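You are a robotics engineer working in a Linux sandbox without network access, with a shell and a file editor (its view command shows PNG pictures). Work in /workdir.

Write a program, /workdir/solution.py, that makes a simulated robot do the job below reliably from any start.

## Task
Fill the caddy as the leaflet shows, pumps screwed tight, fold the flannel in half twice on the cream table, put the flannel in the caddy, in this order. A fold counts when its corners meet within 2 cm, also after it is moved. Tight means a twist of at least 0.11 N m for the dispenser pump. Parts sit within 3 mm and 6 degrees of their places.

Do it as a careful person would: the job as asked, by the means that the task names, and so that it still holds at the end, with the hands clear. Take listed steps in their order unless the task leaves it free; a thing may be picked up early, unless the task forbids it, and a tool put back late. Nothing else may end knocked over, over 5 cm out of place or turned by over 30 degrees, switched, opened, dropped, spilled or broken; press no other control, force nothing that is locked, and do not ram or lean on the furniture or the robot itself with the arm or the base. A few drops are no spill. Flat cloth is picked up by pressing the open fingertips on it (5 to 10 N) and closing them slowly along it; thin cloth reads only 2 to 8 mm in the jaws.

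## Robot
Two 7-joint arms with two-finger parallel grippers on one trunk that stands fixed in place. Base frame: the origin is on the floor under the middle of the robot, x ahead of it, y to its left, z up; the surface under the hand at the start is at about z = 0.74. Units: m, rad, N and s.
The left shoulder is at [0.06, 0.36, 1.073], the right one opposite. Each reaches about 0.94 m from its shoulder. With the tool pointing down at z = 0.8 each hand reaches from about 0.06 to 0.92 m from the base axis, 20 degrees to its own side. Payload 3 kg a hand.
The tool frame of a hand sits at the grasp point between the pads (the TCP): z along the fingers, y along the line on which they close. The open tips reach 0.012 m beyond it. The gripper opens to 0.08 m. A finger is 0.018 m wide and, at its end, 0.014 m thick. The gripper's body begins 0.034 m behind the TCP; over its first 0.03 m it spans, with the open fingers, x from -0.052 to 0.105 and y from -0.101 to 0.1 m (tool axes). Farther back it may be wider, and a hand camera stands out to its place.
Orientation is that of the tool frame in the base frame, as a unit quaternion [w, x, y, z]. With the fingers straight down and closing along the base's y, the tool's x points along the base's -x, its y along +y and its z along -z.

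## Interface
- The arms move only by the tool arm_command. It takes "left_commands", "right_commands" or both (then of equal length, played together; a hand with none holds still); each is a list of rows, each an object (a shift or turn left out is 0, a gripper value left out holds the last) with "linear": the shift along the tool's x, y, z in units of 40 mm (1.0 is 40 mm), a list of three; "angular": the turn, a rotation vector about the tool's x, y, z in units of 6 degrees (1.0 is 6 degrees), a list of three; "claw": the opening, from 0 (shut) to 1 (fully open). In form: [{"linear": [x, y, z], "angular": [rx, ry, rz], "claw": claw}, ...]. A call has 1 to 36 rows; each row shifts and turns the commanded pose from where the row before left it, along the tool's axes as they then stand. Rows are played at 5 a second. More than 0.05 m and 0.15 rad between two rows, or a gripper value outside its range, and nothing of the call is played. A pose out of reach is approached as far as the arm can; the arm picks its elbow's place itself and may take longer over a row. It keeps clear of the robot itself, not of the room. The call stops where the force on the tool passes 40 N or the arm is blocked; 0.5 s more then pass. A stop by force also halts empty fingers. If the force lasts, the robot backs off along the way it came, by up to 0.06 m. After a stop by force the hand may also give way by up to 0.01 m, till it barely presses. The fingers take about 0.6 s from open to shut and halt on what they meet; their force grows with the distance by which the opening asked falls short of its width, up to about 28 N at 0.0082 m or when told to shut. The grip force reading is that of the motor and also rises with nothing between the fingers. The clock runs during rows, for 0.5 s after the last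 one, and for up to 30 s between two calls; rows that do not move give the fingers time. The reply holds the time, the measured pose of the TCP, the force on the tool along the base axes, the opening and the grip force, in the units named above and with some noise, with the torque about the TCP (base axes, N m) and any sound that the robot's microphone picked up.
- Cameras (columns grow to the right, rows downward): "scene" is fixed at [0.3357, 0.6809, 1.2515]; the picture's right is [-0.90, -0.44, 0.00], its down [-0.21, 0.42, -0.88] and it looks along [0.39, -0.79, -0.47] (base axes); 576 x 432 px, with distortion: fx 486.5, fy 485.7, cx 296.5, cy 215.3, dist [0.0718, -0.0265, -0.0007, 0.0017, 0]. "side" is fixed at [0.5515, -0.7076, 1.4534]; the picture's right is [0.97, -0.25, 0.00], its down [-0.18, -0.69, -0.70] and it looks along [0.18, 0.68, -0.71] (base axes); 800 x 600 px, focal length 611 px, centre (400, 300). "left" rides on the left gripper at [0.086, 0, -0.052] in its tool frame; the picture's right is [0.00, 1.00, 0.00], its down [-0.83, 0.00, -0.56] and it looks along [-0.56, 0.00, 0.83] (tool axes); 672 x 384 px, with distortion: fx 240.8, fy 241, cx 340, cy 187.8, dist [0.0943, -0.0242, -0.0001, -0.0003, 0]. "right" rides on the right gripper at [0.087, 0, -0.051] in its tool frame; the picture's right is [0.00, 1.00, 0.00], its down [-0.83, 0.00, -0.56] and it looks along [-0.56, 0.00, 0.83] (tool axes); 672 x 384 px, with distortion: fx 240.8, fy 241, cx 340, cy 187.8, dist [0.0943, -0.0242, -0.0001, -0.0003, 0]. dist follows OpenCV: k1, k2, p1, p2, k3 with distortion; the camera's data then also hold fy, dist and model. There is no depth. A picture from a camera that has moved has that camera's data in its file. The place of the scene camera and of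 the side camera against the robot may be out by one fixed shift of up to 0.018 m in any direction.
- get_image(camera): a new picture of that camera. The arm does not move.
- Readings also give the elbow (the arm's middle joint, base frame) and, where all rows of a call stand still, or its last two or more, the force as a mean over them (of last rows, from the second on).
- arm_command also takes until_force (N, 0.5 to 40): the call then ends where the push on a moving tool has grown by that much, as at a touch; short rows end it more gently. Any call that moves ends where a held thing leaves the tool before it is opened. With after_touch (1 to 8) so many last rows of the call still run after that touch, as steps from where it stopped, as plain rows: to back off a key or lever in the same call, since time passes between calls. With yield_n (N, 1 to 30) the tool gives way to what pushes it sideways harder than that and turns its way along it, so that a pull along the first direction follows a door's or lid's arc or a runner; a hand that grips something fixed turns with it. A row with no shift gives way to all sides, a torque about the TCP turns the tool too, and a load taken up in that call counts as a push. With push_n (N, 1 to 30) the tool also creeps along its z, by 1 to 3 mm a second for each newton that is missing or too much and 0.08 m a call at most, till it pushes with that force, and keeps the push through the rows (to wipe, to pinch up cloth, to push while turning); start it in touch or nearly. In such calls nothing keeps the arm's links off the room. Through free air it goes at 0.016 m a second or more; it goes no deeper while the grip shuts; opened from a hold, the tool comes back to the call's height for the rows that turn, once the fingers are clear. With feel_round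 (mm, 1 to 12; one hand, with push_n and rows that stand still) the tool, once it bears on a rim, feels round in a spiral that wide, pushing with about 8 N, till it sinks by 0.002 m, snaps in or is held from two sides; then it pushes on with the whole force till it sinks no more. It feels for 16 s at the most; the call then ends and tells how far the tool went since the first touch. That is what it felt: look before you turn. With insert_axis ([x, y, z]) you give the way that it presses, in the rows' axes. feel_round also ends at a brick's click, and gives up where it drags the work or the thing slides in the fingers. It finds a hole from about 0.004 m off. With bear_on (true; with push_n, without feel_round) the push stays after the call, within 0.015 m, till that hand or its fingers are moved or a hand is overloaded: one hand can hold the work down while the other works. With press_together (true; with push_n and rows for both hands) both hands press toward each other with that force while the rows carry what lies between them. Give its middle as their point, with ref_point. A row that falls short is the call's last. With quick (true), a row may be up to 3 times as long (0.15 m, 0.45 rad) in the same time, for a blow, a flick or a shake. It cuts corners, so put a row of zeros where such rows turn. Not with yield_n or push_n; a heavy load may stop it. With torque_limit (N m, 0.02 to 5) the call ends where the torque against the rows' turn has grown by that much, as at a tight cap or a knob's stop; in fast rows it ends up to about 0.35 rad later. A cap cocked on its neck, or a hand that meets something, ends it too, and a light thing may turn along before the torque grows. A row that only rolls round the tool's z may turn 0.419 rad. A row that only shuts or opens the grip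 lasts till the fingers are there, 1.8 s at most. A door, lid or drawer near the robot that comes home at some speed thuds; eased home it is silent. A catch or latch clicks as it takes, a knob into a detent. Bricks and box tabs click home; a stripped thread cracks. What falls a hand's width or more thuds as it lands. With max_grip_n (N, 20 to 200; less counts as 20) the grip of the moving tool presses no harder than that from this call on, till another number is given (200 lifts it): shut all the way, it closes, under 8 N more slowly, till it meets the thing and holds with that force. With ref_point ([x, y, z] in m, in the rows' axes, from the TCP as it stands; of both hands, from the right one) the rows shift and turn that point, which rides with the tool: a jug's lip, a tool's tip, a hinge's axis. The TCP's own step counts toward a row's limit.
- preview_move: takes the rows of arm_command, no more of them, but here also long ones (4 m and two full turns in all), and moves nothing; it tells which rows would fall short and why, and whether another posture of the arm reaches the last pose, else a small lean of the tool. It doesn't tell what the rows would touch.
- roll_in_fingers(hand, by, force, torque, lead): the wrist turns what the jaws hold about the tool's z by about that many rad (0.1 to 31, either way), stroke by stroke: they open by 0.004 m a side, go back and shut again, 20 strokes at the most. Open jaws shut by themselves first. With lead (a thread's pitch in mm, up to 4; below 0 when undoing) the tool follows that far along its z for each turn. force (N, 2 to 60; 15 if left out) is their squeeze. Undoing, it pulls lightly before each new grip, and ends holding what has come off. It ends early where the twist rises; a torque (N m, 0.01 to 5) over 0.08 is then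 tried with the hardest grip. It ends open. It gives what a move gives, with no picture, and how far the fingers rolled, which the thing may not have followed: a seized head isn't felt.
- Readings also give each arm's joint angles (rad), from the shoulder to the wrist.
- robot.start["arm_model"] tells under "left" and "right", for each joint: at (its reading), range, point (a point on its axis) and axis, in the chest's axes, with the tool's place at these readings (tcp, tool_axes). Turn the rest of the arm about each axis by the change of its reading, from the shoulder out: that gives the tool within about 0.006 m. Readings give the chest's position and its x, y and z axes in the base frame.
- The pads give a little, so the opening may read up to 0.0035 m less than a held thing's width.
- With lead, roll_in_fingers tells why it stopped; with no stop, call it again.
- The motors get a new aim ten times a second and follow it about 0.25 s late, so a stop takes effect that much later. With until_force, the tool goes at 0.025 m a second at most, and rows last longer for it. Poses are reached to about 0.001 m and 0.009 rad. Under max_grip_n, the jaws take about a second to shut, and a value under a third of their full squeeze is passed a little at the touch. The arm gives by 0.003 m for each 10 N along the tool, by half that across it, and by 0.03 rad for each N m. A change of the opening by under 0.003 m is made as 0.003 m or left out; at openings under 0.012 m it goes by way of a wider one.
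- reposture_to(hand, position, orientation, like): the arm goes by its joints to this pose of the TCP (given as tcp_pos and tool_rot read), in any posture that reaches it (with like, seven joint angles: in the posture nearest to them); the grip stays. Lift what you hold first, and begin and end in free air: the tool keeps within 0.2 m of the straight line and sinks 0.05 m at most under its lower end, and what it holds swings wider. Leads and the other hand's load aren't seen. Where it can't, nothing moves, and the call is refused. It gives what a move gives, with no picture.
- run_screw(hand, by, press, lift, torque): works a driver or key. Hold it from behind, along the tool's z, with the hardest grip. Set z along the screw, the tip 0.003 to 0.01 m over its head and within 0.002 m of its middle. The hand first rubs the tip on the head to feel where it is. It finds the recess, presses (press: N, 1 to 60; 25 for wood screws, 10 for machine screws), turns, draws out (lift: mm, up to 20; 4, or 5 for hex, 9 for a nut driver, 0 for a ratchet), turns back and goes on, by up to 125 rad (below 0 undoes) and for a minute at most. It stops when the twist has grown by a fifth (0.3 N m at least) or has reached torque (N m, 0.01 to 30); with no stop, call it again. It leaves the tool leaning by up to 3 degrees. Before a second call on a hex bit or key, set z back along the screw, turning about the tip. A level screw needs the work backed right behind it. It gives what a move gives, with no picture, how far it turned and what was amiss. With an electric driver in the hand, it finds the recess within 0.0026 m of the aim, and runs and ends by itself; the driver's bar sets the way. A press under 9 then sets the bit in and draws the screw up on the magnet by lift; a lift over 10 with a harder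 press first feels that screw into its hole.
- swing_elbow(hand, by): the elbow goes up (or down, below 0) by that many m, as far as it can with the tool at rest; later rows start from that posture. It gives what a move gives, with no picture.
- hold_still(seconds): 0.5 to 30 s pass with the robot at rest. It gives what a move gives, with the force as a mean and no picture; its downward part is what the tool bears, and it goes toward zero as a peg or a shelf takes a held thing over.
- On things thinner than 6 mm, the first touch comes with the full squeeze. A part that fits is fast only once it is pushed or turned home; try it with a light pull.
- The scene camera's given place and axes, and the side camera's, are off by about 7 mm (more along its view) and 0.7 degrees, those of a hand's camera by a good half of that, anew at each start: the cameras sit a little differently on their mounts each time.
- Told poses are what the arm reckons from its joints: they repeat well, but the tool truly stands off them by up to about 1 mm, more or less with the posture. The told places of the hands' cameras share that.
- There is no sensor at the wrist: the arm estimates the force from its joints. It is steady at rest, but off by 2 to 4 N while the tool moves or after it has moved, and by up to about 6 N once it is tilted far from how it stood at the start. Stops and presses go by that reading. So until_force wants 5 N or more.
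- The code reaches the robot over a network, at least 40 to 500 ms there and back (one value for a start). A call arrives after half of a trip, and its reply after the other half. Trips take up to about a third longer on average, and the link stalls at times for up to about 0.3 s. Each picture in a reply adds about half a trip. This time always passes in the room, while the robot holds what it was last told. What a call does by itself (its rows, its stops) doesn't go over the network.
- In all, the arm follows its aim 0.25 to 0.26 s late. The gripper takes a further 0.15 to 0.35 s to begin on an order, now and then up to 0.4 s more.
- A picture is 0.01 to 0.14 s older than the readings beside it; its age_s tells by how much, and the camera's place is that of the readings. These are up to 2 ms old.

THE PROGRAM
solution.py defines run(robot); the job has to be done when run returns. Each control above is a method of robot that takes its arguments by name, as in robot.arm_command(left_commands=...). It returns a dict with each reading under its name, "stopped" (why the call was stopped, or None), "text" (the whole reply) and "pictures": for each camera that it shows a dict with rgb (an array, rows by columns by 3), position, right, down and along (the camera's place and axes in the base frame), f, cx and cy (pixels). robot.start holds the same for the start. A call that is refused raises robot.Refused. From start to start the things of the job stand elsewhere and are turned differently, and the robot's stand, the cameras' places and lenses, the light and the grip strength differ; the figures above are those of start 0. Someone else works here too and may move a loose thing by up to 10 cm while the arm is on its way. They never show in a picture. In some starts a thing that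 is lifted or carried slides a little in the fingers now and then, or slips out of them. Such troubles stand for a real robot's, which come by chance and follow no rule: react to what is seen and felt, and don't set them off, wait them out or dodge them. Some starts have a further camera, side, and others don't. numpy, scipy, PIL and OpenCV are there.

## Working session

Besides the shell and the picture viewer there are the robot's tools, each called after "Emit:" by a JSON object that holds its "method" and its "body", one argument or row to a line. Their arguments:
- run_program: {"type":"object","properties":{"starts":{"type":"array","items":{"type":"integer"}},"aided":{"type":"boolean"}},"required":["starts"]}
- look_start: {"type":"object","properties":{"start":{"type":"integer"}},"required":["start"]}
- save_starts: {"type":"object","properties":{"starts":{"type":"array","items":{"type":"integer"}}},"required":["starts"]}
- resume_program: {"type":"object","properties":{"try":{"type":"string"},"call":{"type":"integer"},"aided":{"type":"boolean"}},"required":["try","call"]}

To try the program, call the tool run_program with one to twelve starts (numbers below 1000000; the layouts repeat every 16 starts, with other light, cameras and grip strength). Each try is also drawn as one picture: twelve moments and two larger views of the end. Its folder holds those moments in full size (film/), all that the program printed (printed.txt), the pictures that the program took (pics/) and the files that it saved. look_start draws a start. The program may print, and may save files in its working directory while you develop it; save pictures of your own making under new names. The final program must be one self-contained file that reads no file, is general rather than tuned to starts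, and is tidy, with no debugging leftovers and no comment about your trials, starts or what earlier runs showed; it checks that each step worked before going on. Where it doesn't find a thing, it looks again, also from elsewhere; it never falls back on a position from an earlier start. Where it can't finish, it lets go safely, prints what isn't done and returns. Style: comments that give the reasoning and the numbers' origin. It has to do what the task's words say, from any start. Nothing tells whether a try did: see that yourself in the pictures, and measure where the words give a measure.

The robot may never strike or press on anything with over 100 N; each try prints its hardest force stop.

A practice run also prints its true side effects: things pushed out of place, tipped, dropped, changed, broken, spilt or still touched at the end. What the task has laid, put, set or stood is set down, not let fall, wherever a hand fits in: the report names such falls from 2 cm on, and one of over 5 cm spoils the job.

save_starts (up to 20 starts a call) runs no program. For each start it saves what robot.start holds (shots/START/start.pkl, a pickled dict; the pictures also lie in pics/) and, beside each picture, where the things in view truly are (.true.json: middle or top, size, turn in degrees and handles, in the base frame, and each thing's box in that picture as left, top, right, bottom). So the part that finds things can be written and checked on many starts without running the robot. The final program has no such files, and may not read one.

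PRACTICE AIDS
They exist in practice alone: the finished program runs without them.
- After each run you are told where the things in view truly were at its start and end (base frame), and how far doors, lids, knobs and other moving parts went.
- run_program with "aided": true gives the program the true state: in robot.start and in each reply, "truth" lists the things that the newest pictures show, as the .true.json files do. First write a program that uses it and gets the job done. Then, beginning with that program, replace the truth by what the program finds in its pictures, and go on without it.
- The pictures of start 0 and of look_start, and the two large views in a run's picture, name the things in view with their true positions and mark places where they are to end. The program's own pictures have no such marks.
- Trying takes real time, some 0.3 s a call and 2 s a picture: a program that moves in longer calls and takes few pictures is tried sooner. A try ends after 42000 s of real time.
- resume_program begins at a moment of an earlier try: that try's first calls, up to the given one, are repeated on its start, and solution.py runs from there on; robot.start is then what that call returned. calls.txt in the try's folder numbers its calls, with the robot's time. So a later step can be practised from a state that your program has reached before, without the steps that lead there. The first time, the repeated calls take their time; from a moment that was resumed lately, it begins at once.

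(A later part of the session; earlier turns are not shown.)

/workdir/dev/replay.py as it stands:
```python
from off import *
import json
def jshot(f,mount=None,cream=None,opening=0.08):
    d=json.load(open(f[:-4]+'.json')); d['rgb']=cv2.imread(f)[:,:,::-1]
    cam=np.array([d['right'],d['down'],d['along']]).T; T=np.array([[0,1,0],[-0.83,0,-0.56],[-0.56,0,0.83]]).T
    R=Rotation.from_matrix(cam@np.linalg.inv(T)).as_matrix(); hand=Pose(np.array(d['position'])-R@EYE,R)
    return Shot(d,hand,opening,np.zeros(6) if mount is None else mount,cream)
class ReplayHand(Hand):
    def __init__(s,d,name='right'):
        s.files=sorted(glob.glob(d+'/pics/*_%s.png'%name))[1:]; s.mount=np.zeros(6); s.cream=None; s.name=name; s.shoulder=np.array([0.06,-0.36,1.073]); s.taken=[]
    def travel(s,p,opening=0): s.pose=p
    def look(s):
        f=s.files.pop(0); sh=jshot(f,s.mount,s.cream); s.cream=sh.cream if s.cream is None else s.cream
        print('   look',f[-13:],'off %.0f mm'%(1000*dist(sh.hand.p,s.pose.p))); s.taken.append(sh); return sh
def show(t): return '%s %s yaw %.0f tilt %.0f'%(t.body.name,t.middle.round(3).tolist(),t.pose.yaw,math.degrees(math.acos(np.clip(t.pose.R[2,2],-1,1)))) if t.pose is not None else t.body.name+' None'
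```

View /workdir/v/a.png

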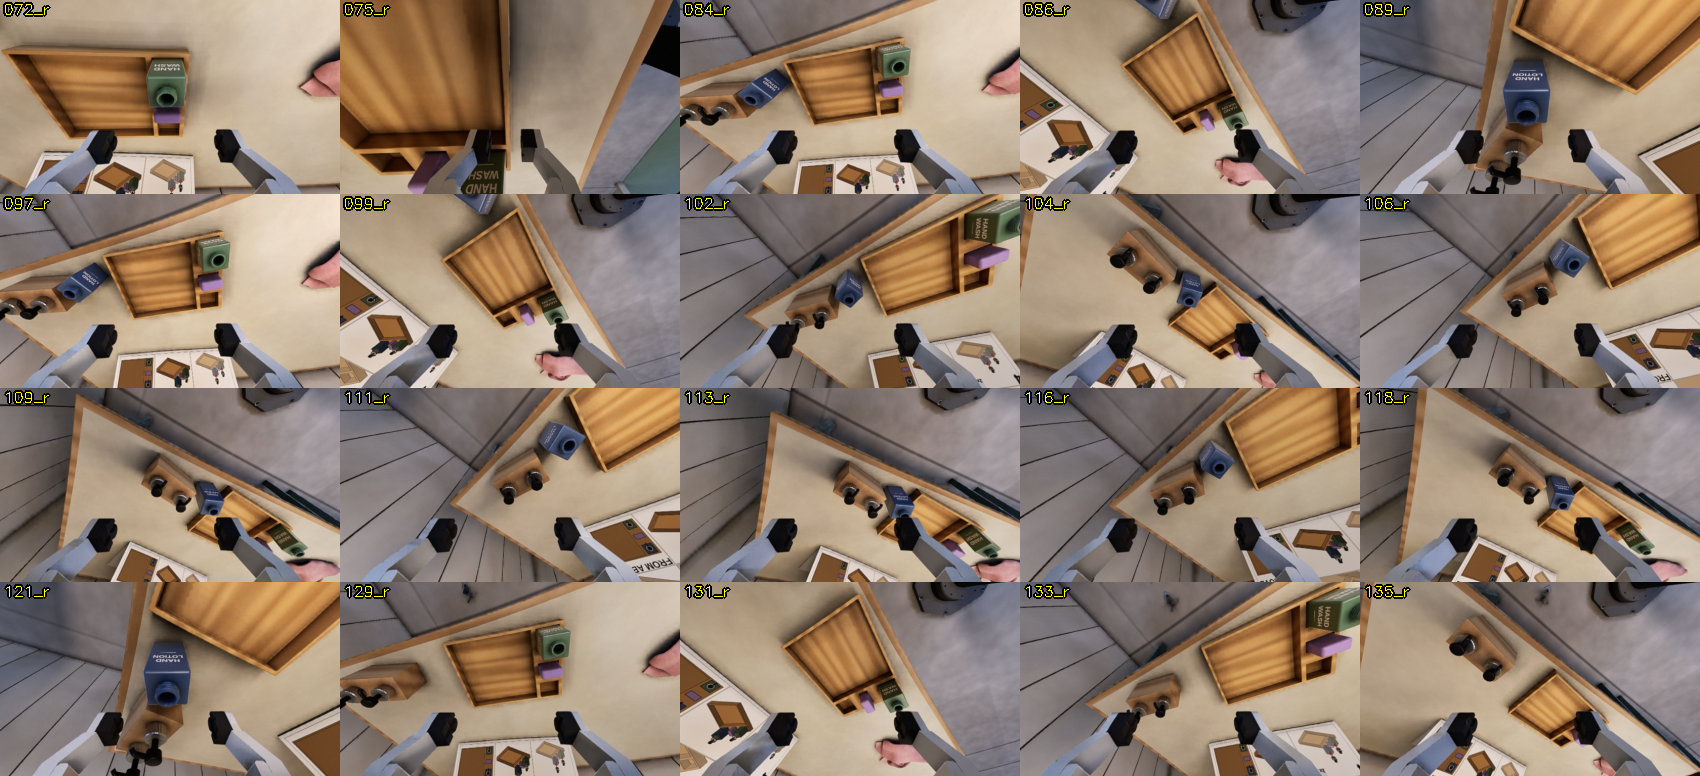

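```bash
cd /workdir; md5sum solution.py src_054/solution_clean.py; cat src/[0-9]*.py | md5sum; ls runs | tail -3; nproc
```

```text
52cdc990c7266329d10ef749f6afe799  solution.py
52cdc990c7266329d10ef749f6afe799  src_054/solution_clean.py
52cdc990c7266329d10ef749f6afe799  -
054_start1036
054_start1037
054_start580
2
```

```bash
cd /workdir; cat src/80_flannel.py
```

```text
# ---------------------------------------------------------------------------------------------
# Folding the flannel
# ---------------------------------------------------------------------------------------------
# How an edge of 1 or 2 layers is pinched: the opening; the outer finger's gap from the edge; how
# much higher the inner fingertip stands, which is the cloth's pressed thickness.
PINCHES = {1: (0.05, 0.009, 0.0035), 2: (0.058, 0.009, 0.0065)}
HELD = 0.0015           # each layer keeps the shut jaws at least so far apart
# Fingertips that sink about 5 mm into a pile catch its top layer alone. These heights over the table feel for
# it, from four layers down to one.
TOP_LAYER = np.linspace(0.0195, 0.0015, 5)
FINGER = 0.014          # a fingertip's thickness
LINE = 0.135            # the y about which the flannel is spread: both arms reach far enough there
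# In the second fold the upper layer becomes the inner one, whose way round the bend is shorter by pi
# times the layers' spacing. It is laid with a wave that takes up about that length, else its corner
# would stick out by more than 2 cm.
SLACK = 0.0245
ABREAST = 0.222         # the two hands can't come nearer to each other than this
# The outline after 0, 1 and 2 folds: its short side (from, to) and its long side (from, to). The
# upper bounds are passed where the corners lie more than about 2 cm apart.
SHAPES = [(0.265, 0.3, 0.265, 0.3), (0.125, 0.153, 0.27, 0.303), (0.12, 0.153, 0.13, 0.164)]
# Laying it in the tray shifts the layers, from the lowest up, by about this (away from the robot, to the left).
SETTLING = np.array([(0, 0), (7, -4), (9, -6), (5, 0)]) / 1000
# The corners have to meet within 20 mm, before and after that, and are seen to about 2 mm. With a wider
# gap than this the flannel is shaken out and folded anew, so many times at the most.
GAP, FOLDINGS = 0.018, 5


def jaw(xy, z, inward, side, lean=0.0, slant=0.0):
    """The pose for an edge: closing along the heading `inward`, the camera to that side of it (1: left).
    The fingers `lean` inward and `slant` along the edge, the way the camera looks."""
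    return Pose(at(xy, z), tool(inward - 90 * side, lean, inward) @ rotation([0.0, -math.radians(slant), 0.0]))


def folds_in(outline):
    """How many folds the outline shows, or None if it isn't a neat rectangle."""
    short, long = outline.sides
    for folds, (a, b, c, d) in enumerate(SHAPES):
        if a < short < b and c < long < d and outline.area > 0.84 * short * long:
            return folds
    return None


def near_hem(outline):
    """The left and right corner of a hem that lies free toward the robot, or None."""
    found = []
    for (i, _, _), (j, _, _) in itertools.permutations(outline.tips(), 2):
        left, right = outline.points[i], outline.points[j]
        inward = wrap(heading(left - right) - 90)
        # Between two corners that don't share a hem, the outline strays far from the straight line.
        if (0.225 < dist(left, right) < 0.295 and abs(inward) < 40 and outline.bow(i, j) < 0.06
                and max(left[0], right[0]) < 0.75 and (outline.middle - left) @ towards(inward) > 0):
            found.append((outline.bow(i, j) + 0.3 * abs(dist(left, right) - SIDE), (left, right)))
    return min(found, key=lambda hem: hem[0], default=(0, None))[1]


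def wedge(outline):
    """Of a flannel that trails to the left from a tip: a spot on its top flap near that flap's end, and
    the tip. None if it lies otherwise."""
    tip = outline.points[outline.farthest(-90)]
    along, inward = unit(outline.middle - tip), heading(outline.middle - tip) - 90
    cut = (outline.points[np.abs((outline.points - tip) @ along - 0.23) < 0.004] - tip) @ towards(inward)
    if abs(wrap(inward)) > 35 or tip[0] > 0.75 or len(cut) < 2:
        return None
    return tip + along * 0.23 + towards(inward) * min((cut.min() + cut.max()) / 2, cut.min() + 0.075), tip


class Folding:
    """The flannel is spread and folded by both hands, watched by the left one's camera."""

    def __init__(self, arms, scene):
        self.arms, self.scene = arms, scene
        self.left, self.right = arms.hands
        self.sides = {self.left: 1, self.right: -1}
        self.last_y = 0.27      # where to look for it first: it lies to the left of the caddy
        self.folds = 0
        self.holders = []       # the hands that have shut on it
        self.steps = []         # what has been tried on it
        self.passed = False     # whether its corners, as they lie, have been judged

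    def overview(self):
        """The flannel's whole outline from above."""
        left, right = self.left, self.right
        for xy in ((0.66, self.last_y), (0.6, self.last_y), (0.63, 0.15), (0.63, 0.4), (0.63, -0.1)):
            self.arms.insist(self.arms.move({left: [left.overhead(left.pose), Pose(at(xy, 1.02), tool())],
                                             right: [right.overhead(right.pose), REST['right']]}, opening=WIDE, settle=1))
            left.untwist()
            right.untwist()
            with contextlib.suppress(Trouble):
                outline = Outline(left.look(), LAYER * 2 ** self.folds)
                if outline.seen.mean() > 0.97:
                    self.last_y = outline.middle[1]
                    return outline
        raise Trouble('the flannel was not found')

    def keep_clear(self, outline):
        """Note where the flannel lies, so that the caddy isn't slid into it, and take the left hand away."""
        polygon = cv2.boxPoints(cv2.minAreaRect(outline.points.astype(np.float32))).astype(float)
        self.scene.heaps = [Thing(Body('flannel', 'pink', [Prism(polygon, 0.0, 0.04)]), Pose.standing(0, 0, 0))]
        self.left.travel(REST['left'])

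    def carry(self, stages, layers=1, **options):
        """Move the hands that hold the flannel from stage to stage; they must still hold it then."""
        arrived = self.arms.move({hand: [stage[hand] for stage in stages] for hand in stages[0]}, **options)
        if any(hand.width < HELD * layers for hand in stages[0]):
            raise Trouble('the flannel is not between the fingers')
        self.arms.insist(arrived or not self.arms.stopped)

    def pinch(self, spots, layers):
        """Take the flannel by its edge. spots: {hand: (point on the edge, heading inward, side)}.

        The inner fingertip presses on the cloth and stays put, so that the cloth doesn't shift. The
        outer one slides along the table and shoves the edge up against it. The hand leans so that
        both tips bear at once; aiming 3 to 6 mm too deep gives the 5 to 10 N a tip that this takes.
        """
        opening, gap, step = PINCHES[layers]
        sink, shut = 0.002 + 0.001 * layers, 0.0045 * layers

        def stance(point, inward, side, width, slant):
            lean = min(math.degrees(math.asin(step / (width + FINGER))), 20)
            cos, sin = towards(lean)
            return jaw(point + towards(inward) * (opening - gap - cos * width / 2 - TIP * sin),
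                       TABLE + sin * (width / 2 + FINGER) + TIP * cos - sink + slant * 1e-4, inward, side, lean, slant)

        widths = np.linspace(opening, shut, 1 + math.ceil((opening - shut) / 0.006))
        for slant in range(0, 25, 2):
            paths = {hand: [stance(*spot, width, slant) for width in widths] for hand, spot in spots.items()}
            if all(hand.stretch(pose) < 0.695 for hand, path in paths.items() for pose in path):
                break
        for hand, path in paths.items():
            self.check_room(hand, path[0], opening)
        self.arms.insist(self.arms.move({hand: [path[0].shifted(UP * 0.05), path[0].shifted(UP * 0.012)]
                                         for hand, path in paths.items()}, opening=opening, settle=1))
        self.arms.insist(self.arms.move({hand: path[:1] for hand, path in paths.items()},
                                        speed=0.04, settle=1, pressing=True))
        self.holders += spots
        # The fingers start a row later than the arm, so the first row only lifts a hair.
        paths = {hand: [path[0].shifted(UP * 0.0002)] + path[1:] for hand, path in paths.items()}
        if self.arms.play(paths, [*widths[1:], 0.0], pressing=True):
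            self.arms.play({hand: [hand.aim] * 2 for hand in spots}, [None] * 2, pressing=True)
        else:
            self.arms.grip(list(spots), 0.0)
        self.carry([{hand: hand.aim.shifted(UP * 0.025) for hand in spots}], layers, speed=0.08)

    def check_room(self, hand, pose, opening):
        points = pose.points(gripper(opening))
        if hand.stretch(pose) > 0.7 or any(thing.gap(points) < LEAST_ROOM for thing in self.scene.known()):
            raise Trouble('the flannel lies where the hand cannot take it')

    def let_go(self, inward, opening, share=1.0):
        """Open so that the finger on the `inward` side stays put, or by that share, and doesn't drag the cloth."""
        steps = np.array([1, 2, 3, 4, 4, 4]) / 4
        self.arms.play({hand: [hand.aim.shifted(at(-towards(angle) * share * opening / 2 * k, 0.0012 * k)) for k in steps]
                        for hand, angle in inward.items()}, [*(0.006 + opening * steps[:4]), None, None])
        self.holders = []

    def open_up(self, opening):
        self.arms.grip(self.holders, opening)
        self.holders = []

    def put_down(self):
        """After a trouble: lay down what a hand still holds, over the table, and let go."""
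        holders, self.holders = [hand for hand in self.holders if hand.width > HELD], []
        if holders and min(hand.pose.p[2] for hand in holders) > TABLE + 0.08:
            hand = holders[0]
            other, side = next(other for other in self.sides if other is not hand), self.sides[hand]
            other.grip(WIDE)
            other.move(other.overhead(other.pose), REST[other.name])
            hand.move(hand.leaning(at(hand.pose.xy, 1.1), 0), hand.leaning([0.7, LINE + side * 0.15, 1.1], 0),
                      hand.leaning([0.66, LINE - side * 0.1, TABLE + 0.03], 90 * side), speed=0.15)
            holders, self.folds = [hand], 0
        for hand in holders:
            hand.move(hand.pose.raised_to(TABLE + 0.032), speed=0.1)
            hand.grip(0.05)

    def tip_grips(self, outline, inset):
        """The tips that the left hand reaches: their angle, their place, and the pose that has the
        fingertips on the table, `inset` from the tip and closing across it."""
        grips = []
        for k, angle, inward in outline.tips():
            tip, yaw = outline.points[k], heading(outline.middle - outline.points[k]) + 6
            poses = [Pose(at(tip + towards(inward) * inset, TABLE + TIP + slant * 1e-4), tool(yaw + turn, slant, yaw))
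                     for slant in range(0, 31, 5) for turn in (0, 180)]
            grips += [(angle, tip, pose) for pose in poses if self.left.reaches(pose)][:1]
        if not grips:
            raise Trouble('no corner of the flannel is within reach')
        return grips

    def take_tip(self, tip, pose, heights):
        """Nip a tip after a close look, since one that stands up is misplaced from afar."""
        self.left.travel(pose.raised_to(TABLE + 0.09), 0.04)
        seen = min(Outline(self.left.look(), LAYER * 2 ** self.folds).points, key=lambda point: dist(point, tip))
        if dist(seen, tip) > 0.03:
            raise Trouble('the flannel is not where it was')
        self.nip(pose.shifted(at(seen - tip, 0.0)), heights)

    def nip(self, pose, heights):
        """Press the left hand's open fingertips on the flannel and close them slowly along it, at one
        height after the other, till they hold some of it."""
        hand = self.left
        self.check_room(hand, pose, 0.04)
        for height in heights:
            hand.move(pose.shifted(UP * (height + 0.024)), opening=0.04, settle=2)
            # One layer takes up to 8 N at the lowest height; on a thicker spot the hand stops higher.
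            hand.move(pose.shifted(UP * height), speed=0.04, settle=1, pressing=True, until_force=13)
            pressed, self.holders = hand.aim, [hand]
            # Rows that move a hair keep their 0.2 s, so the fingers close along the cloth in 1.2 s or more.
            if not self.arms.play({hand: [pressed.shifted(UP * 0.0003 * (k % 2)) for k in range(8)]},
                                  [*np.linspace(0.04, 0.0, 7)[1:], None, None], pressing=True):
                hand.grip(0.0)
            hand.move(pressed.shifted(UP * 0.012), speed=0.08, settle=1)
            if hand.width > HELD:
                return
        raise Trouble('the flannel is not between the fingers')

    def drag_out(self, outline):
        """Take a heap by its sharpest near corner and drag that along the table's edge, past the
        middle. The cloth trails out behind it, with a hem toward the robot."""
        hand = self.left
        _, tip, pose = min(self.tip_grips(outline, 0.023), key=lambda grip: grip[0] + 400 * grip[1][0])
        self.take_tip(tip, pose, TOP_LAYER[-1:])
        way = ((max(tip[0] - 0.022, 0.645), tip[1] - 0.005, -30), (0.645, LINE + 0.195, 30),
               (0.645, LINE + 0.09, 80), (0.66, LINE - 0.11, 100))
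        self.last_y = LINE
        self.carry([{hand: hand.leaning([x, y, TABLE + 0.025], yaw)} for x, y, yaw in way], speed=0.15)
        self.open_up(0.06)

    def lay_anew(self, outline):
        """Let the flannel hang by a tip off the table's edge, so that its folds fall out, and draw it over
        the edge and round to the right. By a corner it comes to lie as a triangle, a hem toward the robot."""
        hand = self.left
        if self.folds:
            # The loose corners are on the near right.
            _, tip, pose = min(self.tip_grips(outline, 0.04), key=lambda grip: grip[1].sum())
        else:
            # What hangs lowest is always a corner and ends on the left; the other tips get their turns too.
            grips = sorted(self.tip_grips(outline, 0.03), key=lambda grip: -grip[1][1])
            _, tip, pose = grips[max(self.steps.count(self.lay_anew) - 2, 0) % len(grips)]
        self.take_tip(tip, pose, TOP_LAYER[0 if self.folds == 2 else 2:])
        self.folds, self.last_y = 0, LINE + 0.05
        # The side corners hang on the tip's side of the fingers; that is to face right as they come over
        # the edge. Leaning back keeps the wrist away from the shoulder.
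        yaw = heading(-hand.pose.R[:, 0])
        flip = 180 * (towards(yaw) @ (outline.middle - tip) < 0)
        lifted = hand.leaning(at(hand.pose.xy, 1.0), yaw)
        way = [Pose([x, LINE + 0.285, z], tool(90 - flip, lean, 180))
               for x, z, lean in ((0.64, 1.08, 0), (0.5, 1.02, 30), (0.5, 0.9, 25), (0.62, 0.8, 0))]
        way += [hand.leaning([x, LINE + y, TABLE + 0.03], turn - flip)
                for x, y, turn in ((0.76, 0.225, 60), (0.79, 0.085, 50), (0.69, -0.115, 45))]
        self.carry([{hand: pose} for pose in [lifted, *hand.route(lifted, way[0]), way[1]]], speed=0.15, settle=2)
        self.carry([{hand: pose} for pose in way[2:]], speed=0.15)
        self.open_up(0.06)

    def hover(self, left, right):
        """Bring both hands over these spots, from where their cameras see them close."""
        inward, across = heading(left - right) - 90, unit(left - right)
        inset = min(0.022, (dist(left, right) - ABREAST) / 2)
        self.arms.insist(self.arms.move(
            {hand: [hand.leaning(at(spot - across * side * inset + towards(inward) * 0.02, TABLE + 0.1), inward - 90 * side)]
             for (hand, side), spot in zip(self.sides.items(), (left, right))}, opening=0.05, settle=1))

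    def take_hem(self, left, right, slack=0.0):
        """Pinch a hem near both its corners, after a close look at each. Returns half the hands' distance."""
        inward = heading(left - right) - 90
        self.hover(left, right)
        seen = [Outline(hand.look()).corner(inward + side * 135, near=corner)[0]
                for (hand, side), corner in zip(self.sides.items(), (left, right))]
        if max(dist(seen[0], left), dist(seen[1], right)) > 0.05 or not 0.2 < dist(*seen) < 0.3:
            raise Trouble('the flannel is not where it was')
        left, right = seen
        inward, across = heading(left - right) - 90, unit(left - right)
        inset = float(np.clip((dist(left, right) - slack - ABREAST) / 2, 0.008, 0.025))
        self.pinch({hand: (corner - across * side * inset, inward, side)
                    for (hand, side), corner in zip(self.sides.items(), seen)}, 1)
        return dist(left, right) / 2 - inset

    def abreast(self, half, x, z, lean=0, y=None, inward=0):
        """Both hands side by side, leaning more where they must to reach."""
        poses = {}
        for hand, side in self.sides.items():
            xy = np.array([x, LINE if y is None else y]) + towards(inward + 90) * side * max(half, ABREAST / 2)
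            pose = jaw(xy, z, inward, side, lean)
            poses[hand] = pose if hand.stretch(pose) < 0.695 else hand.leaning(pose.p, inward - 90 * side, least=lean)
        return poses

    def hang(self, half):
        """Let the flannel hang free just off the table's edge, where its creases fall out. Drawn
        forward from there, it comes over the edge flat."""
        self.last_y = LINE
        self.carry([{hand: hand.pose.raised_to(TABLE + 0.13) for hand in self.sides}, self.abreast(half, 0.63, 1.04),
                    self.abreast(half, 0.52, 1.04), self.abreast(half, 0.52, 0.97)], speed=0.15, settle=2)

    def lay_flat(self, half):
        self.hang(half)
        self.carry([self.abreast(half, 0.62, 0.93), self.abreast(half, 0.8, 0.8, 25), self.abreast(half, 0.84, 0.785, 30)],
                   speed=0.13)
        self.open_up(0.05)

    def spread(self, outline):
        """Lay the flannel out flat, held by its near hem."""
        self.lay_flat(self.take_hem(*near_hem(outline)) + 0.003)

    def open_out(self, outline):
        """Lay a wedge out flat, held by its tip and by its top flap, which ends in the next corner."""
        flap, tip = wedge(outline)
        inward = heading(flap - tip) - 90
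        self.hover(flap, tip)
        close = Outline(self.right.look())
        tip = close.points[close.farthest(inward - 90, near=tip)]
        # The slant keeps the wrists apart.
        self.nip(jaw(flap, TABLE + TIP + 0.001, inward, 1, slant=10), TOP_LAYER[1:])
        self.pinch({self.right: (tip + towards(inward + 90) * 0.015 - towards(inward) * 0.012, inward, -1)}, 1)
        self.lay_flat(ABREAST / 2)

    def first_fold(self, outline):
        """Lay the flannel out from its hem till the other hem lies on the table, then bring the held
        one back onto that. The last 6 cm go by two looks at the lower corners."""
        half = self.take_hem(outline.corner(135)[0], outline.corner(-135)[0], SLACK) + 0.0015
        self.hang(half)
        self.carry([self.abreast(half, 0.62, 0.93), self.abreast(half, 0.812, 0.84, 20), self.abreast(half, 0.715, 0.8)],
                   speed=0.12, settle=1)
        for short, z in ((0.018, 0.778), (0.0, 0.775)):
            left, right = (lower_corner(hand.look(), -90 * side) for hand, side in self.sides.items())
            inward = heading(left - right) - 90
            if abs(dist(left, right) - SIDE) > 0.03 or abs(wrap(inward)) > 20:
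                raise Trouble('the lower hem does not lie flat')
            # Once let go, the pinched hem falls 30 mm in front of the TCP; it is to jut out by 4.5 mm, against the
            # SETTLING. The slack is given at the left end, which is folded next. That shift skews the flap, so
            # the hands turn against it; at 5.4 degrees the left corner juts out a little more, for the second
            # fold draws it back.
            x, y = (left + right) / 2 + towards(inward) * (0.0255 + short) - towards(inward + 90) * (SLACK / 2 + 0.001)
            self.carry([self.abreast(half - SLACK / 2, x, z, 0, y, inward - 5.4)], speed=0.07, settle=1)
        self.let_go({hand: inward for hand in self.sides}, 0.045)
        self.folds = 1

    def second_fold(self, outline):
        """Take the left end by both layers, about midway, and lay it on the right end."""
        hand = self.left
        left, right = (outline.points[outline.farthest(angle)] for angle in (135, -135))
        inward = heading(right - left)
        ahead, back, depth = towards(inward + 90), -towards(inward), 0.06
        self.arms.insist(hand.move(jaw(left + ahead * depth - back * 0.02, TABLE + 0.11, inward, -1), opening=0.05, settle=1))
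        close = Outline(hand.look(), 2 * LAYER)
        corner = close.points[close.farthest(inward - 135)]
        if dist(corner, left) > 0.035:
            raise Trouble('the flannel is not where it was')
        self.pinch({hand: (close.edge_point(corner, ahead, depth, back), inward, -1)}, 2)

        def over(xy, z):
            return {hand: jaw(xy + ahead * depth, z, inward, -1)}

        middle = (corner + right) / 2
        self.carry([over(middle + back * 0.045, 0.835), over(middle - back * 0.005, 0.84),
                    over(right + back * 0.062, 0.797)], speed=0.1, settle=1)
        # The pull has shifted the right end. The pinched one falls 38 mm beyond the TCP once let go.
        with contextlib.suppress(Trouble):
            right = upper_corner(hand.look(), inward - 20, right)
        self.carry([over(right + back * 0.038 - ahead * 0.001, 0.785)], speed=0.06, settle=1)
        self.let_go({hand: inward + 180}, 0.055, 0.7)
        hand.move(hand.pose.shifted(at(-back * 0.02, 0.05)), speed=0.08)
        self.folds = 2

    def corner_gap(self, outline):
        """How far apart the four loose corners lie or will lie, by two level looks from beyond the table's edge."""
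        hand, inward, planes = self.right, wrap(outline.yaw, 90), []
        corner = outline.points[outline.farthest(inward - 135)]
        for go, yaw in ((hand.travel, inward - 18), (functools.partial(hand.move, settle=1), inward - 50)):
            pose = viewpoint(at(corner, TABLE + 0.013), yaw, 88, 0.16)
            points = pose.points(gripper(WIDE))
            go(pose.shifted(UP * max(0.0, TABLE + 0.006 - points[points[:, 0] > FRONT - 0.015, 2].min(initial=1.0))))
            planes.append(layer_ends(hand.look(), corner, hand.cream))
        hand.travel(REST['right'])
        hand.untwist()
        corners = np.array([crossing(lines) for lines in zip(*planes)]) @ yawed(inward)[:2, :2]
        now, later = (max(dist(a, b) for a, b in itertools.combinations(four, 2)) for four in (corners, corners + SETTLING))
        return max(now, later + 0.002)      # the settling is known less well than what is seen

    def corners_meet(self, outline):
        """Whether to go on with the flannel as it is folded. If the level looks fail, the outline has to do."""
        if not self.passed:
            self.keep_clear(outline)
            self.passed = True
            gap = self.corner_gap(outline)
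            if gap > GAP:
                self.passed = self.steps.count(self.second_fold) >= FOLDINGS
                print(f"{'Not done' if self.passed else 'Folding anew'}: the flannel's corners lie {gap * 1000:.0f} mm apart.")
        return self.passed

    def next_step(self, outline):
        """The step that suits the flannel as it lies. Where one has not helped twice running, it would
        not help again, and the flannel is laid anew. Only the first heap is worth a drag."""
        (left, left_fault), (right, right_fault) = outline.corner(135), outline.corner(-135)
        if self.folds:
            step = self.second_fold if self.folds == folds_in(outline) == 1 else self.lay_anew
        elif max(left_fault, right_fault) < 0.005 and 0.265 < dist(left, right) < 0.295 and outline.area > 0.055:
            step = self.first_fold
        elif self.steps[-1:] == [self.lay_anew] and wedge(outline):
            step = self.open_out
        elif near_hem(outline):
            step = self.spread
        else:
            step = self.lay_anew if self.steps else self.drag_out
        return self.lay_anew if self.steps[-2:] == [step] * 2 else step

    def fold(self):
        """Take the flannel, step by step as it is seen to lie, to two folds. Returns its outline then."""
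        for _ in range(12):
            outline = self.overview()
            if outline.area > 0.05:     # too large to be folded
                self.folds = 0
            if self.folds == folds_in(outline) == 2 and self.corners_meet(outline):
                self.keep_clear(outline)
                return outline
            self.steps.append(self.next_step(outline))
            self.passed = False
            self.steps[-1](outline)
        raise Trouble('the flannel does not come to lie neatly')
```

```bash
cd /workdir; cat /tmp/p4.py; echo ------; cat /tmp/p5.py; echo ------; cat /tmp/gaps.py; echo -----; cat /tmp/mv.py; echo -----; cat src/45_outline.py; cat src/90_run.py
```

```text
from replay import *
import sys,io,contextlib
src=open('/tmp/gaps.py').read(); exec(src[:src.index('A=[]')])
for k in eval(sys.argv[1]):
    d=sorted(glob.glob('runs/05[234]_start%d'%k))[::-1]
    if not d: continue
    H=ReplayHand(d[0]); sc=Scene(H)
    with contextlib.redirect_stdout(io.StringIO()): sc.calibrate()
    lv=[]
    for f in sorted(glob.glob(d[0]+'/pics/*_right.png')):
        j=json.load(open(f[:-4]+'.json'))
        if abs(j['along'][2])<0.15: lv.append(f)
    out=[]
    for a,b in zip(lv[::2],lv[1::2]):
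        S=[jshot(f,H.mount,H.cream) for f in (a,b)]
        cs=[s.told.xy+0.16*s.told.R[:2,2] for s in S]; corner=np.mean(cs,0); inward=heading(S[0].told.R[:,2])+18
        try:
            planes=[layer_ends(s,corner,H.cream) for s in S]
            c=np.array([crossing(l) for l in zip(*planes)])@yawed(inward)[:2,:2]
            g=[1000*max(dist(p,q) for p,q in itertools.combinations(four,2)) for four in (c,c+SETTLING)]
            out.append('est '+' '.join('%3.0f%4.0f |'%tuple(p) for p in (c[1:]-c[0])*1000)+' %2.0f %2.0f'%tuple(g))
        except Trouble as e: out.append(str(e))
    t=''
    if k in D:
        v=D[k]; c=np.array(sorted(v[:4],key=lambda p:p[2]))*1000; r=(c[:,:2]-c[0,:2])@yawed(v[4]+90)[:2,:2]
        t='  end '+' '.join('%3.0f%4.0f |'%tuple(p) for p in r[1:])+' %2.0f'%max(dist(p,q) for p in r for q in r)
    for o in out[:-1]: print(k,o,'(refolded)')
    if out: print(k,out[-1],t,flush=True)
------
from replay import *
import sys,io,contextlib
for k in eval(sys.argv[1]):
    d=glob.glob('runs/053_start%d'%k)
    if not d: continue
    H=ReplayHand(d[0]); sc=Scene(H); Lh=ReplayHand(d[0],'left')
    Lh.files=[f for f in Lh.files if json.load(open(f[:-4]+'.json'))['position'][2]>0][1:]
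    with contextlib.redirect_stdout(io.StringIO()):
        sc.calibrate()
        sh=[jshot(f) for f in sorted(glob.glob(d[0]+'/pics/*_left.png'))[1:8]]
        cal=[s for s in sh if abs(s.told.R[2,2])<0.7][:3]
        q=align(CADDY,sc.caddy.pose,cal,[],ways=(),mount=Lh.mount,reaches=(9,6,4,2.5,2.5))[1]
    out=[]
    for f in sorted(glob.glob(d[0]+'/pics/*_left.png'))[5:]:
        j=json.load(open(f[:-4]+'.json'))
        if abs(j['position'][2]-1.072)<0.004:
            try:
                s=jshot(f,Lh.mount,sh[0].cream); o=Outline(s,2*LAYER)
                if o.sides[0]<0.17 and o.sides[1]>0.25: out.append('1:%s %.2f'%((o.sides*1000).round(),o.area/o.sides.prod()))
                elif o.sides[1]<0.18: o=Outline(s,4*LAYER); out.append('2:%s %.2f'%((o.sides*1000).round(),o.area/o.sides.prod()))
            except Trouble: pass
    print(k,'%.2f'%q,*out,flush=True)
------
import numpy as np, itertools
D={1012:[[0.746,-0.39,0.769],[0.752,-0.405,0.761],[0.749,-0.4,0.755],[0.75,-0.399,0.749],-93],
1013:[[0.723,-0.312,0.77],[0.732,-0.322,0.761],[0.727,-0.317,0.755],[0.728,-0.315,0.749],-98],
1015:[[0.72,-0.316,0.77],[0.721,-0.317,0.761],[0.709,-0.313,0.755],[0.709,-0.311,0.749],-97],
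1016:[[0.722,-0.337,0.772],[0.734,-0.346,0.763],[0.731,-0.347,0.756],[0.729,-0.346,0.75],-106],
1017:[[0.776,-0.43,0.769],[0.783,-0.429,0.761],[0.776,-0.43,0.755],[0.775,-0.429,0.749],-75],
1018:[[0.716,-0.292,0.771],[0.723,-0.294,0.762],[0.721,-0.299,0.754],[0.719,-0.294,0.749],-87],
1019:[[0.737,-0.358,0.761],[0.729,-0.36,0.755],[0.724,-0.355,0.749],[0.724,-0.348,0.763],-103],
1024:[[0.73,-0.37,0.764],[0.749,-0.378,0.761],[0.741,-0.375,0.755],[0.728,-0.376,0.749],-79],
1025:[[0.766,-0.391,0.769],[0.785,-0.394,0.761],[0.773,-0.394,0.755],[0.772,-0.394,0.749],-72],
1026:[[0.718,-0.294,0.767],[0.724,-0.299,0.76],[0.723,-0.298,0.754],[0.721,-0.294,0.749],-112],
1027:[[0.751,-0.325,0.77],[0.755,-0.326,0.762],[0.755,-0.33,0.754],[0.753,-0.325,0.749],-92]}
A=[]
for k,v in D.items():
    c=np.array(sorted(v[:4],key=lambda p:p[2]))*1000; a=np.radians(v[4]+90); R=np.array([[np.cos(a),-np.sin(a)],[np.sin(a),np.cos(a)]])
    r=(c[:,:2]-c[0,:2])@R; A.append(r)
    print(k,'gap %.1f'%max(np.linalg.norm(p[:2]-q[:2]) for p,q in itertools.combinations(c,2)),'3d %.1f'%max(np.linalg.norm(p-q) for p,q in itertools.combinations(c,2)),r[1:].round(0).tolist())
print(np.mean(A,0).round(1),np.std(A,0).round(1))
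-----
import sys; sys.path.insert(0,'/workdir/dev')
import cv2,glob
from mont import mont
d,a,b,cols,w=sys.argv[1],int(sys.argv[2]),int(sys.argv[3]),int(sys.argv[4]),int(sys.argv[5])
fs=sorted(glob.glob('/workdir/runs/%s/pics/*.png'%d)); fs=[f for f in fs if ('left' in f or 'right' in f) and a<=int(f.split('/')[-1][:3])<=b]
if len(sys.argv)>6:
    import json
    fs=[f for f in fs if 'left' in f and abs(json.load(open(f[:-4]+'.json'))['position'][2]-1.072)<0.004]
    ims=[cv2.imread(f)[0:260,170:520] for f in fs]
else: ims=[cv2.imread(f) for f in fs]
print(len(fs)); cv2.imwrite('/workdir/v/%s.png'%(sys.argv[7] if len(sys.argv)>7 else 'a'),mont(ims,cols,w,[f.split('/')[-1][:5] for f in fs]))
-----
# ---------------------------------------------------------------------------------------------
# The flannel's outline
# ---------------------------------------------------------------------------------------------
SIDE, LAYER = 0.277, 0.006      # the flannel's side and thickness, as measured
PITCH = 0.002                   # the spacing of an outline's points


class Outline:
    """The flannel's border on the table: points running anticlockwise, and which were really seen."""

    def __init__(self, shot, height=LAYER):
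        found = blobs(grown(grown(shot.mask('pink'), 1), -1) & shot.table_mask(0.08), 400)
        if not found:
            raise Trouble('the flannel is not in view')
        uv = max(cv2.findContours(found[0].astype(np.uint8), cv2.RETR_EXTERNAL, cv2.CHAIN_APPROX_NONE)[0], key=len)[:, 0]
        seen = shot.inside(uv) & ~grown(shot.fingers, 3)[uv[:, 1], uv[:, 0]]
        uv = sum(np.roll(uv, k, axis=0) for k in range(-2, 3)) / 5
        low, high = (shot.on_level(uv, z)[:, :2] for z in (TABLE, TABLE + height))
        if cv2.contourArea(low.astype(np.float32), oriented=True) < 0:
            low, high, seen = low[::-1], high[::-1], seen[::-1]
        # Of a side that faces the camera the foot is seen against the table, else the upper edge.
        along = np.roll(low, -4, axis=0) - np.roll(low, 4, axis=0)
        facing = (along[:, ::-1] * [1, -1] * (shot.camera.xy - low)).sum(1) > 0
        points = np.where(facing[:, None], low, high)
        way = np.r_[0, np.cumsum(np.linalg.norm(np.diff(points, axis=0), axis=1))]
        picks = np.searchsorted(way, np.arange(0, way[-1], PITCH))
        self.points, self.seen = points[picks], seen[picks]
        moments = cv2.moments(self.points.astype(np.float32) * 1000)
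        self.area = moments['m00'] / 1e6
        self.middle = np.array([moments['m10'], moments['m01']]) / max(moments['m00'], 1e-6) / 1000
        _, sides, self.yaw = cv2.minAreaRect(self.points.astype(np.float32) * 1000)
        self.sides = np.sort(sides) / 1000

    def stretch(self, start, first, last):
        """The points from `first` to `last` m along the border from the point with index `start`."""
        return self.points[(start + np.arange(round(first / PITCH), round(last / PITCH) + 1)) % len(self.points)]

    def farthest(self, angle, near=None):
        """The index of the point that lies farthest toward this heading, of all or of those within 6 cm of `near`."""
        among = self.seen & (near is None or np.linalg.norm(self.points - near, axis=1) < 0.06)
        if not among.any():
            raise Trouble('the flannel is not where it was')
        return int(np.argmax(np.where(among, self.points @ towards(angle), -np.inf)))

    def tips(self):
        """The border's points (index, angle, heading inward) where it bends by 55 degrees or more."""
        arms = [np.roll(self.points, k, axis=0) - self.points for k in (-15, 15)]
        ahead, behind = (np.degrees(np.arctan2(arm[:, 1], arm[:, 0])) for arm in arms)
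        angles = np.where(self.seen, (behind - ahead) % 360, 360.0)
        sharpest = angles == np.min([np.roll(angles, k) for k in range(-15, 16)], axis=0)
        found = np.flatnonzero(sharpest & (angles > 35) & (angles < 125))
        return [(k, angles[k], ahead[k] + angles[k] / 2) for k in found]

    def corner(self, angle, near=None, reach=0.05):
        """The corner toward this heading, where the lines of its two hems cross, and how far the
        border is from being such a square corner (m)."""
        start = self.farthest(angle, near)
        lines, fault = [], 0.0
        for run in (self.stretch(start, -reach, -0.008), self.stretch(start, 0.008, reach)):
            normal = np.linalg.svd(run - run.mean(0))[2][1]
            lines.append((normal, normal @ run.mean(0)))
            fault = max(fault, np.abs((run - run.mean(0)) @ normal).max())
        skew = abs(lines[0][0] @ lines[1][0])
        if skew > 0.6:
            return self.points[start], reach
        corner = crossing(lines)
        fault = max(fault, dist(corner, self.points[start]) - 0.002, skew * reach / 2)
        return (corner if fault < 0.006 else self.points[start]), fault

    def bow(self, first, last):
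        """How far the border between two of its points strays from the straight line."""
        run = self.stretch(first, 0.0, (last - first) % len(self.points) * PITCH)
        return float(np.abs((run - run[0]) @ towards(heading(run[-1] - run[0]) + 90)).max())

    def edge_point(self, corner, direction, distance, outward):
        """The border's outermost point about so far from a corner along an edge."""
        offsets = self.points[self.seen] - corner
        near = offsets[np.abs(offsets @ direction - distance) < 0.015]
        if not len(near):
            raise Trouble("the flannel's edge is not in view")
        return corner + direction * distance + outward * (near @ outward).max()


def upper_corner(shot, angle, near):
    """The corner toward this heading of the upper of two layers, which from close by hides the lower one's."""
    outline = Outline(shot, 0.0)
    behind = at(outline.points[outline.farthest(angle, near)], TABLE)
    return shot.on_level(shot.project(behind), TABLE + 1.7 * LAYER)[:2]


def lower_corner(shot, inward):
    """From a hand that brings a flap toward the robot: the lower layer's corner on its side.

    The lower hem's foot is seen on the table. The flap's side stands in the upright plane through
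    that line, so sight lines are cut with the plane and only those near the table are kept.
    """
    outline = Outline(shot, 0.0)
    u, v = towards(0), towards(inward)
    points = outline.points[outline.seen]
    corner = points[np.argmin(points @ (u + 3 * v))]
    along, across = (points - corner) @ u, (points - corner) @ v
    foot = (along > 0.02) & (along < 0.1) & (np.abs(across) < 0.025)
    if foot.sum() < 20:
        raise Trouble('the lower hem is not in view')
    slope, offset = np.polyfit(along[foot], across[foot], 1)
    u, v = unit(u + slope * v), unit(v - slope * u)
    eye = shot.camera.xy
    share = ((corner - eye) @ v + offset) / np.maximum((points - eye) @ v, 1e-3)
    cut = eye + (points - eye) * share[:, None]
    low = np.abs((shot.camera.p[2] - TABLE) * (1 - share)) < 0.008
    return u * np.min((cut @ u)[low], initial=corner @ u + 0.02) + v * (corner @ v + offset)


def layer_ends(shot, corner, cream):
    """From a level look past the folded flannel's loose corners: for each layer from the lowest up, the
    upright plane through the camera in which its corner lies, as a normal and an offset along it."""
    cell, right = 0.0005, towards(heading(corner - shot.camera.xy) - 90)
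    across, heights = np.meshgrid(np.arange(-0.04, 0.025, cell), np.arange(-0.005, 0.045, cell))
    plane = at(corner, TABLE) + across[..., None] * at(right, 0.0) + heights[..., None] * UP
    rgb = cv2.GaussianBlur(sample(shot.rgb, shot.project(plane)), (0, 0), 0.8)
    # The layers' edges have no sheen, so their hue sets them off even from wood and from the soap.
    logs = np.log((rgb + 4) / cream)
    red, blue = logs[..., 0] - logs[..., 1], logs[..., 2] - logs[..., 1]
    edges = grown(grown((red > 0.12) & (-0.7 * red < blue) & (blue < 1.2 * red), -2), 2)
    layers = [blob for blob in blobs(edges, 200) if blob[:, 0].any()]
    if not layers:
        raise Trouble("the flannel's corners are not in view")
    ends = np.where(np.any(layers, axis=0), across, across.min()).max(1)
    # Heights count from where the lowest layer's end meets the table.
    foot = np.argmax(ends > np.median(ends[np.abs(heights[:, 0] - LAYER / 2) < 0.002]) - 0.004)
    above = (np.arange(len(ends)) - foot) * cell
    reach = [np.median(ends[np.abs(above - (k + 0.5) * LAYER) < 0.0016]) for k in range(3)]
    # The top layer's corner may curl up, or droop over the one below.
    curled, drooping = ends[above > 3.5 * LAYER].max(), ends[above > 2.7 * LAYER].max()
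    reach.append(curled if curled > min(reach) - 0.025 else drooping)
    normals = [towards(heading(corner + right * end - shot.camera.xy) - 90) for end in reach]
    return [(normal, normal @ shot.camera.xy) for normal in normals]


# ---------------------------------------------------------------------------------------------
# The job
# ---------------------------------------------------------------------------------------------
def run(robot):
    arms = Arms(robot)
    scene = Scene(arms.right)
    filling, folding = Filling(arms, scene), Folding(arms, scene)
    stowing = Stowing(folding)

    def look_round():
        folding.keep_clear(folding.overview())
        scene.calibrate()
        scene.survey()
        scene.calibrate_by_caddy(arms.left)

    # The leaflet's order: the soap, both bottles, both pumps. The far pump goes first, so that the
    # near one isn't in the hand's way.
    rigid = [('find the things', look_round)]
    rigid += [(f'put the {part.body.name} in its pocket', functools.partial(filling.put_in, part))
              for part in (scene.soap, scene.wash, scene.lotion)]
    rigid += [(f'screw a pump onto the {bottle.body.name}', functools.partial(filling.fit_pump, bottle))
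              for bottle in (scene.lotion, scene.wash)]
    steps = [(name, step, filling.recover, filling.set_back, 7) for name, step in rigid]
    steps += [('make room beside the caddy', filling.make_room, filling.recover, filling.set_back, 4),
              ('fold the flannel twice', folding.fold, folding.put_down, folding.put_down, 7),
              ('slide the caddy back', filling.put_back, filling.recover, filling.set_back, 4),
              ('lay the flannel in the caddy', stowing.stow, folding.put_down, folding.put_down, 4),
              ('see it lie neatly there', stowing.check_in_tray, folding.put_down, folding.put_down, 1)]

    for done, (_, step, recover, let_go, tries) in enumerate(steps):
        try:
            retried(step, recover, tries)
        except (Trouble, robot.Refused) as trouble:
            print(f'Stopped: {trouble}. Not done:', '; '.join(name for name, *_ in steps[done:]))
            with contextlib.suppress(Trouble, robot.Refused):
                let_go()
            break
    for hand in arms.hands:
        with contextlib.suppress(Trouble, robot.Refused):
            hand.travel(REST[hand.name])
```

```bash
cd /workdir; md5sum solution.py; cat src/[0-9]*.py | md5sum
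```

```text
52cdc990c7266329d10ef749f6afe799  solution.py
52cdc990c7266329d10ef749f6afe799  -
```

```bash
cd /workdir; (timeout 500 ./py /tmp/p4.py "list(range(1012,1020))+[1024,1025,1026,1027]" > /tmp/p4a.txt 2>&1 &) ; timeout 500 ./py /tmp/p4.py "list(range(1028,1038))+[580]"; sleep 5; cat /tmp/p4a.txt
```

```text
1028 est  -6   0 | -10  -1 |   0   0 | 10  9 
1029 est   1  -4 |   2   1 |  -1  -0 |  5 12 
1030 est  -2  -4 |  -7   7 |  -4  -2 | 12  9 
1031 est   7  -2 |   4  -0 |   7  13 | 15 19 
1032 est  -5  -2 | -16   2 |   2   5 | 18 16 (refolded)
1032 est  16  -5 |  -1  -4 |   6  -4 | 18 25 (refolded)
1032 est  -1   4 | -11  19 |  43  -4 | 59 53 (refolded)
1032 est   3   7 |   6  11 |  -3   8 | 12 16 
1033 est  41  -0 |  10  -8 |   9  -3 | 41 48 (refolded)
1033 est -14   8 | -19  11 | -12   5 | 22 11 (refolded)
1033 est  -5   6 |   7   4 |  -2   9 | 12 17 (refolded)
1033 est  -6   5 |   4  18 |  -6   9 | 18 18 (refolded)
1033 est   3   6 |  -8  16 | -25  33 | 42 43 
1035 est  -1   7 |   8   5 |   2   4 |  9 17 
1036 est -11   1 | -15  -7 |  -9 -11 | 17 15 
1037 est  -7  -1 |  -9  -6 | -11  -0 | 11 14 
580 est -151  49 |   0   0 | -151  49 | 159 165 (refolded)
580 est   4   1 |  11  -5 |  23 -11 | 26 30 
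1012 est  -9   3 |  -8  -1 | -11   7 | 13 16   end  -1  -1 |   2  -6 |  -4   9 | 16
1013 est  -4   1 |  -1  -1 |  -6   2 |  6 13   end  -1  -2 |   5  -6 |  -5   2 | 13
1014 est  -9   2 | -16   9 | -11   4 | 18  8 
1015 est -12   6 |  -1   3 |  -0  -0 | 13 14   end   0  -2 |  13  -4 |  12  -4 | 13
1016 est  -3   1 |   2   4 |   0  -3 |  7 11   end   2  -0 |   5   1 |  -9   7 | 15
1017 est  -1   1 |   2   0 |  -1   0 |  4 13   end   1  -1 |   8  -2 |   1  -1 |  8
1018 est  -7   1 |  -5   7 | -10   4 | 11 10   end   2  -5 |   4  -0 |  -3   2 |  9
1019 est  26   0 |  12  -2 |  17  10 | 26 33 (refolded)
1019 est   0   2 |   0  10 |  -5   4 | 10 10   end   6  -4 |  13   0 |  -2   7 | 16
1024 est  -2   4 |   3   2 |  -9   8 | 13 19   end  13  -1 |  20  -6 |   3   6 | 21
1025 est  -1   2 |   5   2 |  -4   2 |  9 15   end   1  -0 |  12  -4 |  -5   5 | 19
1026 est -11   3 | -12   6 | -16   4 | 16 11   end   3  -3 |   5  -4 |  -3  -1 |  8
1027 est  -4  -1 |  -3   3 |  -8   1 |  8 10   end   2  -5 |   2  -1 |  -2  -0 |  6
```

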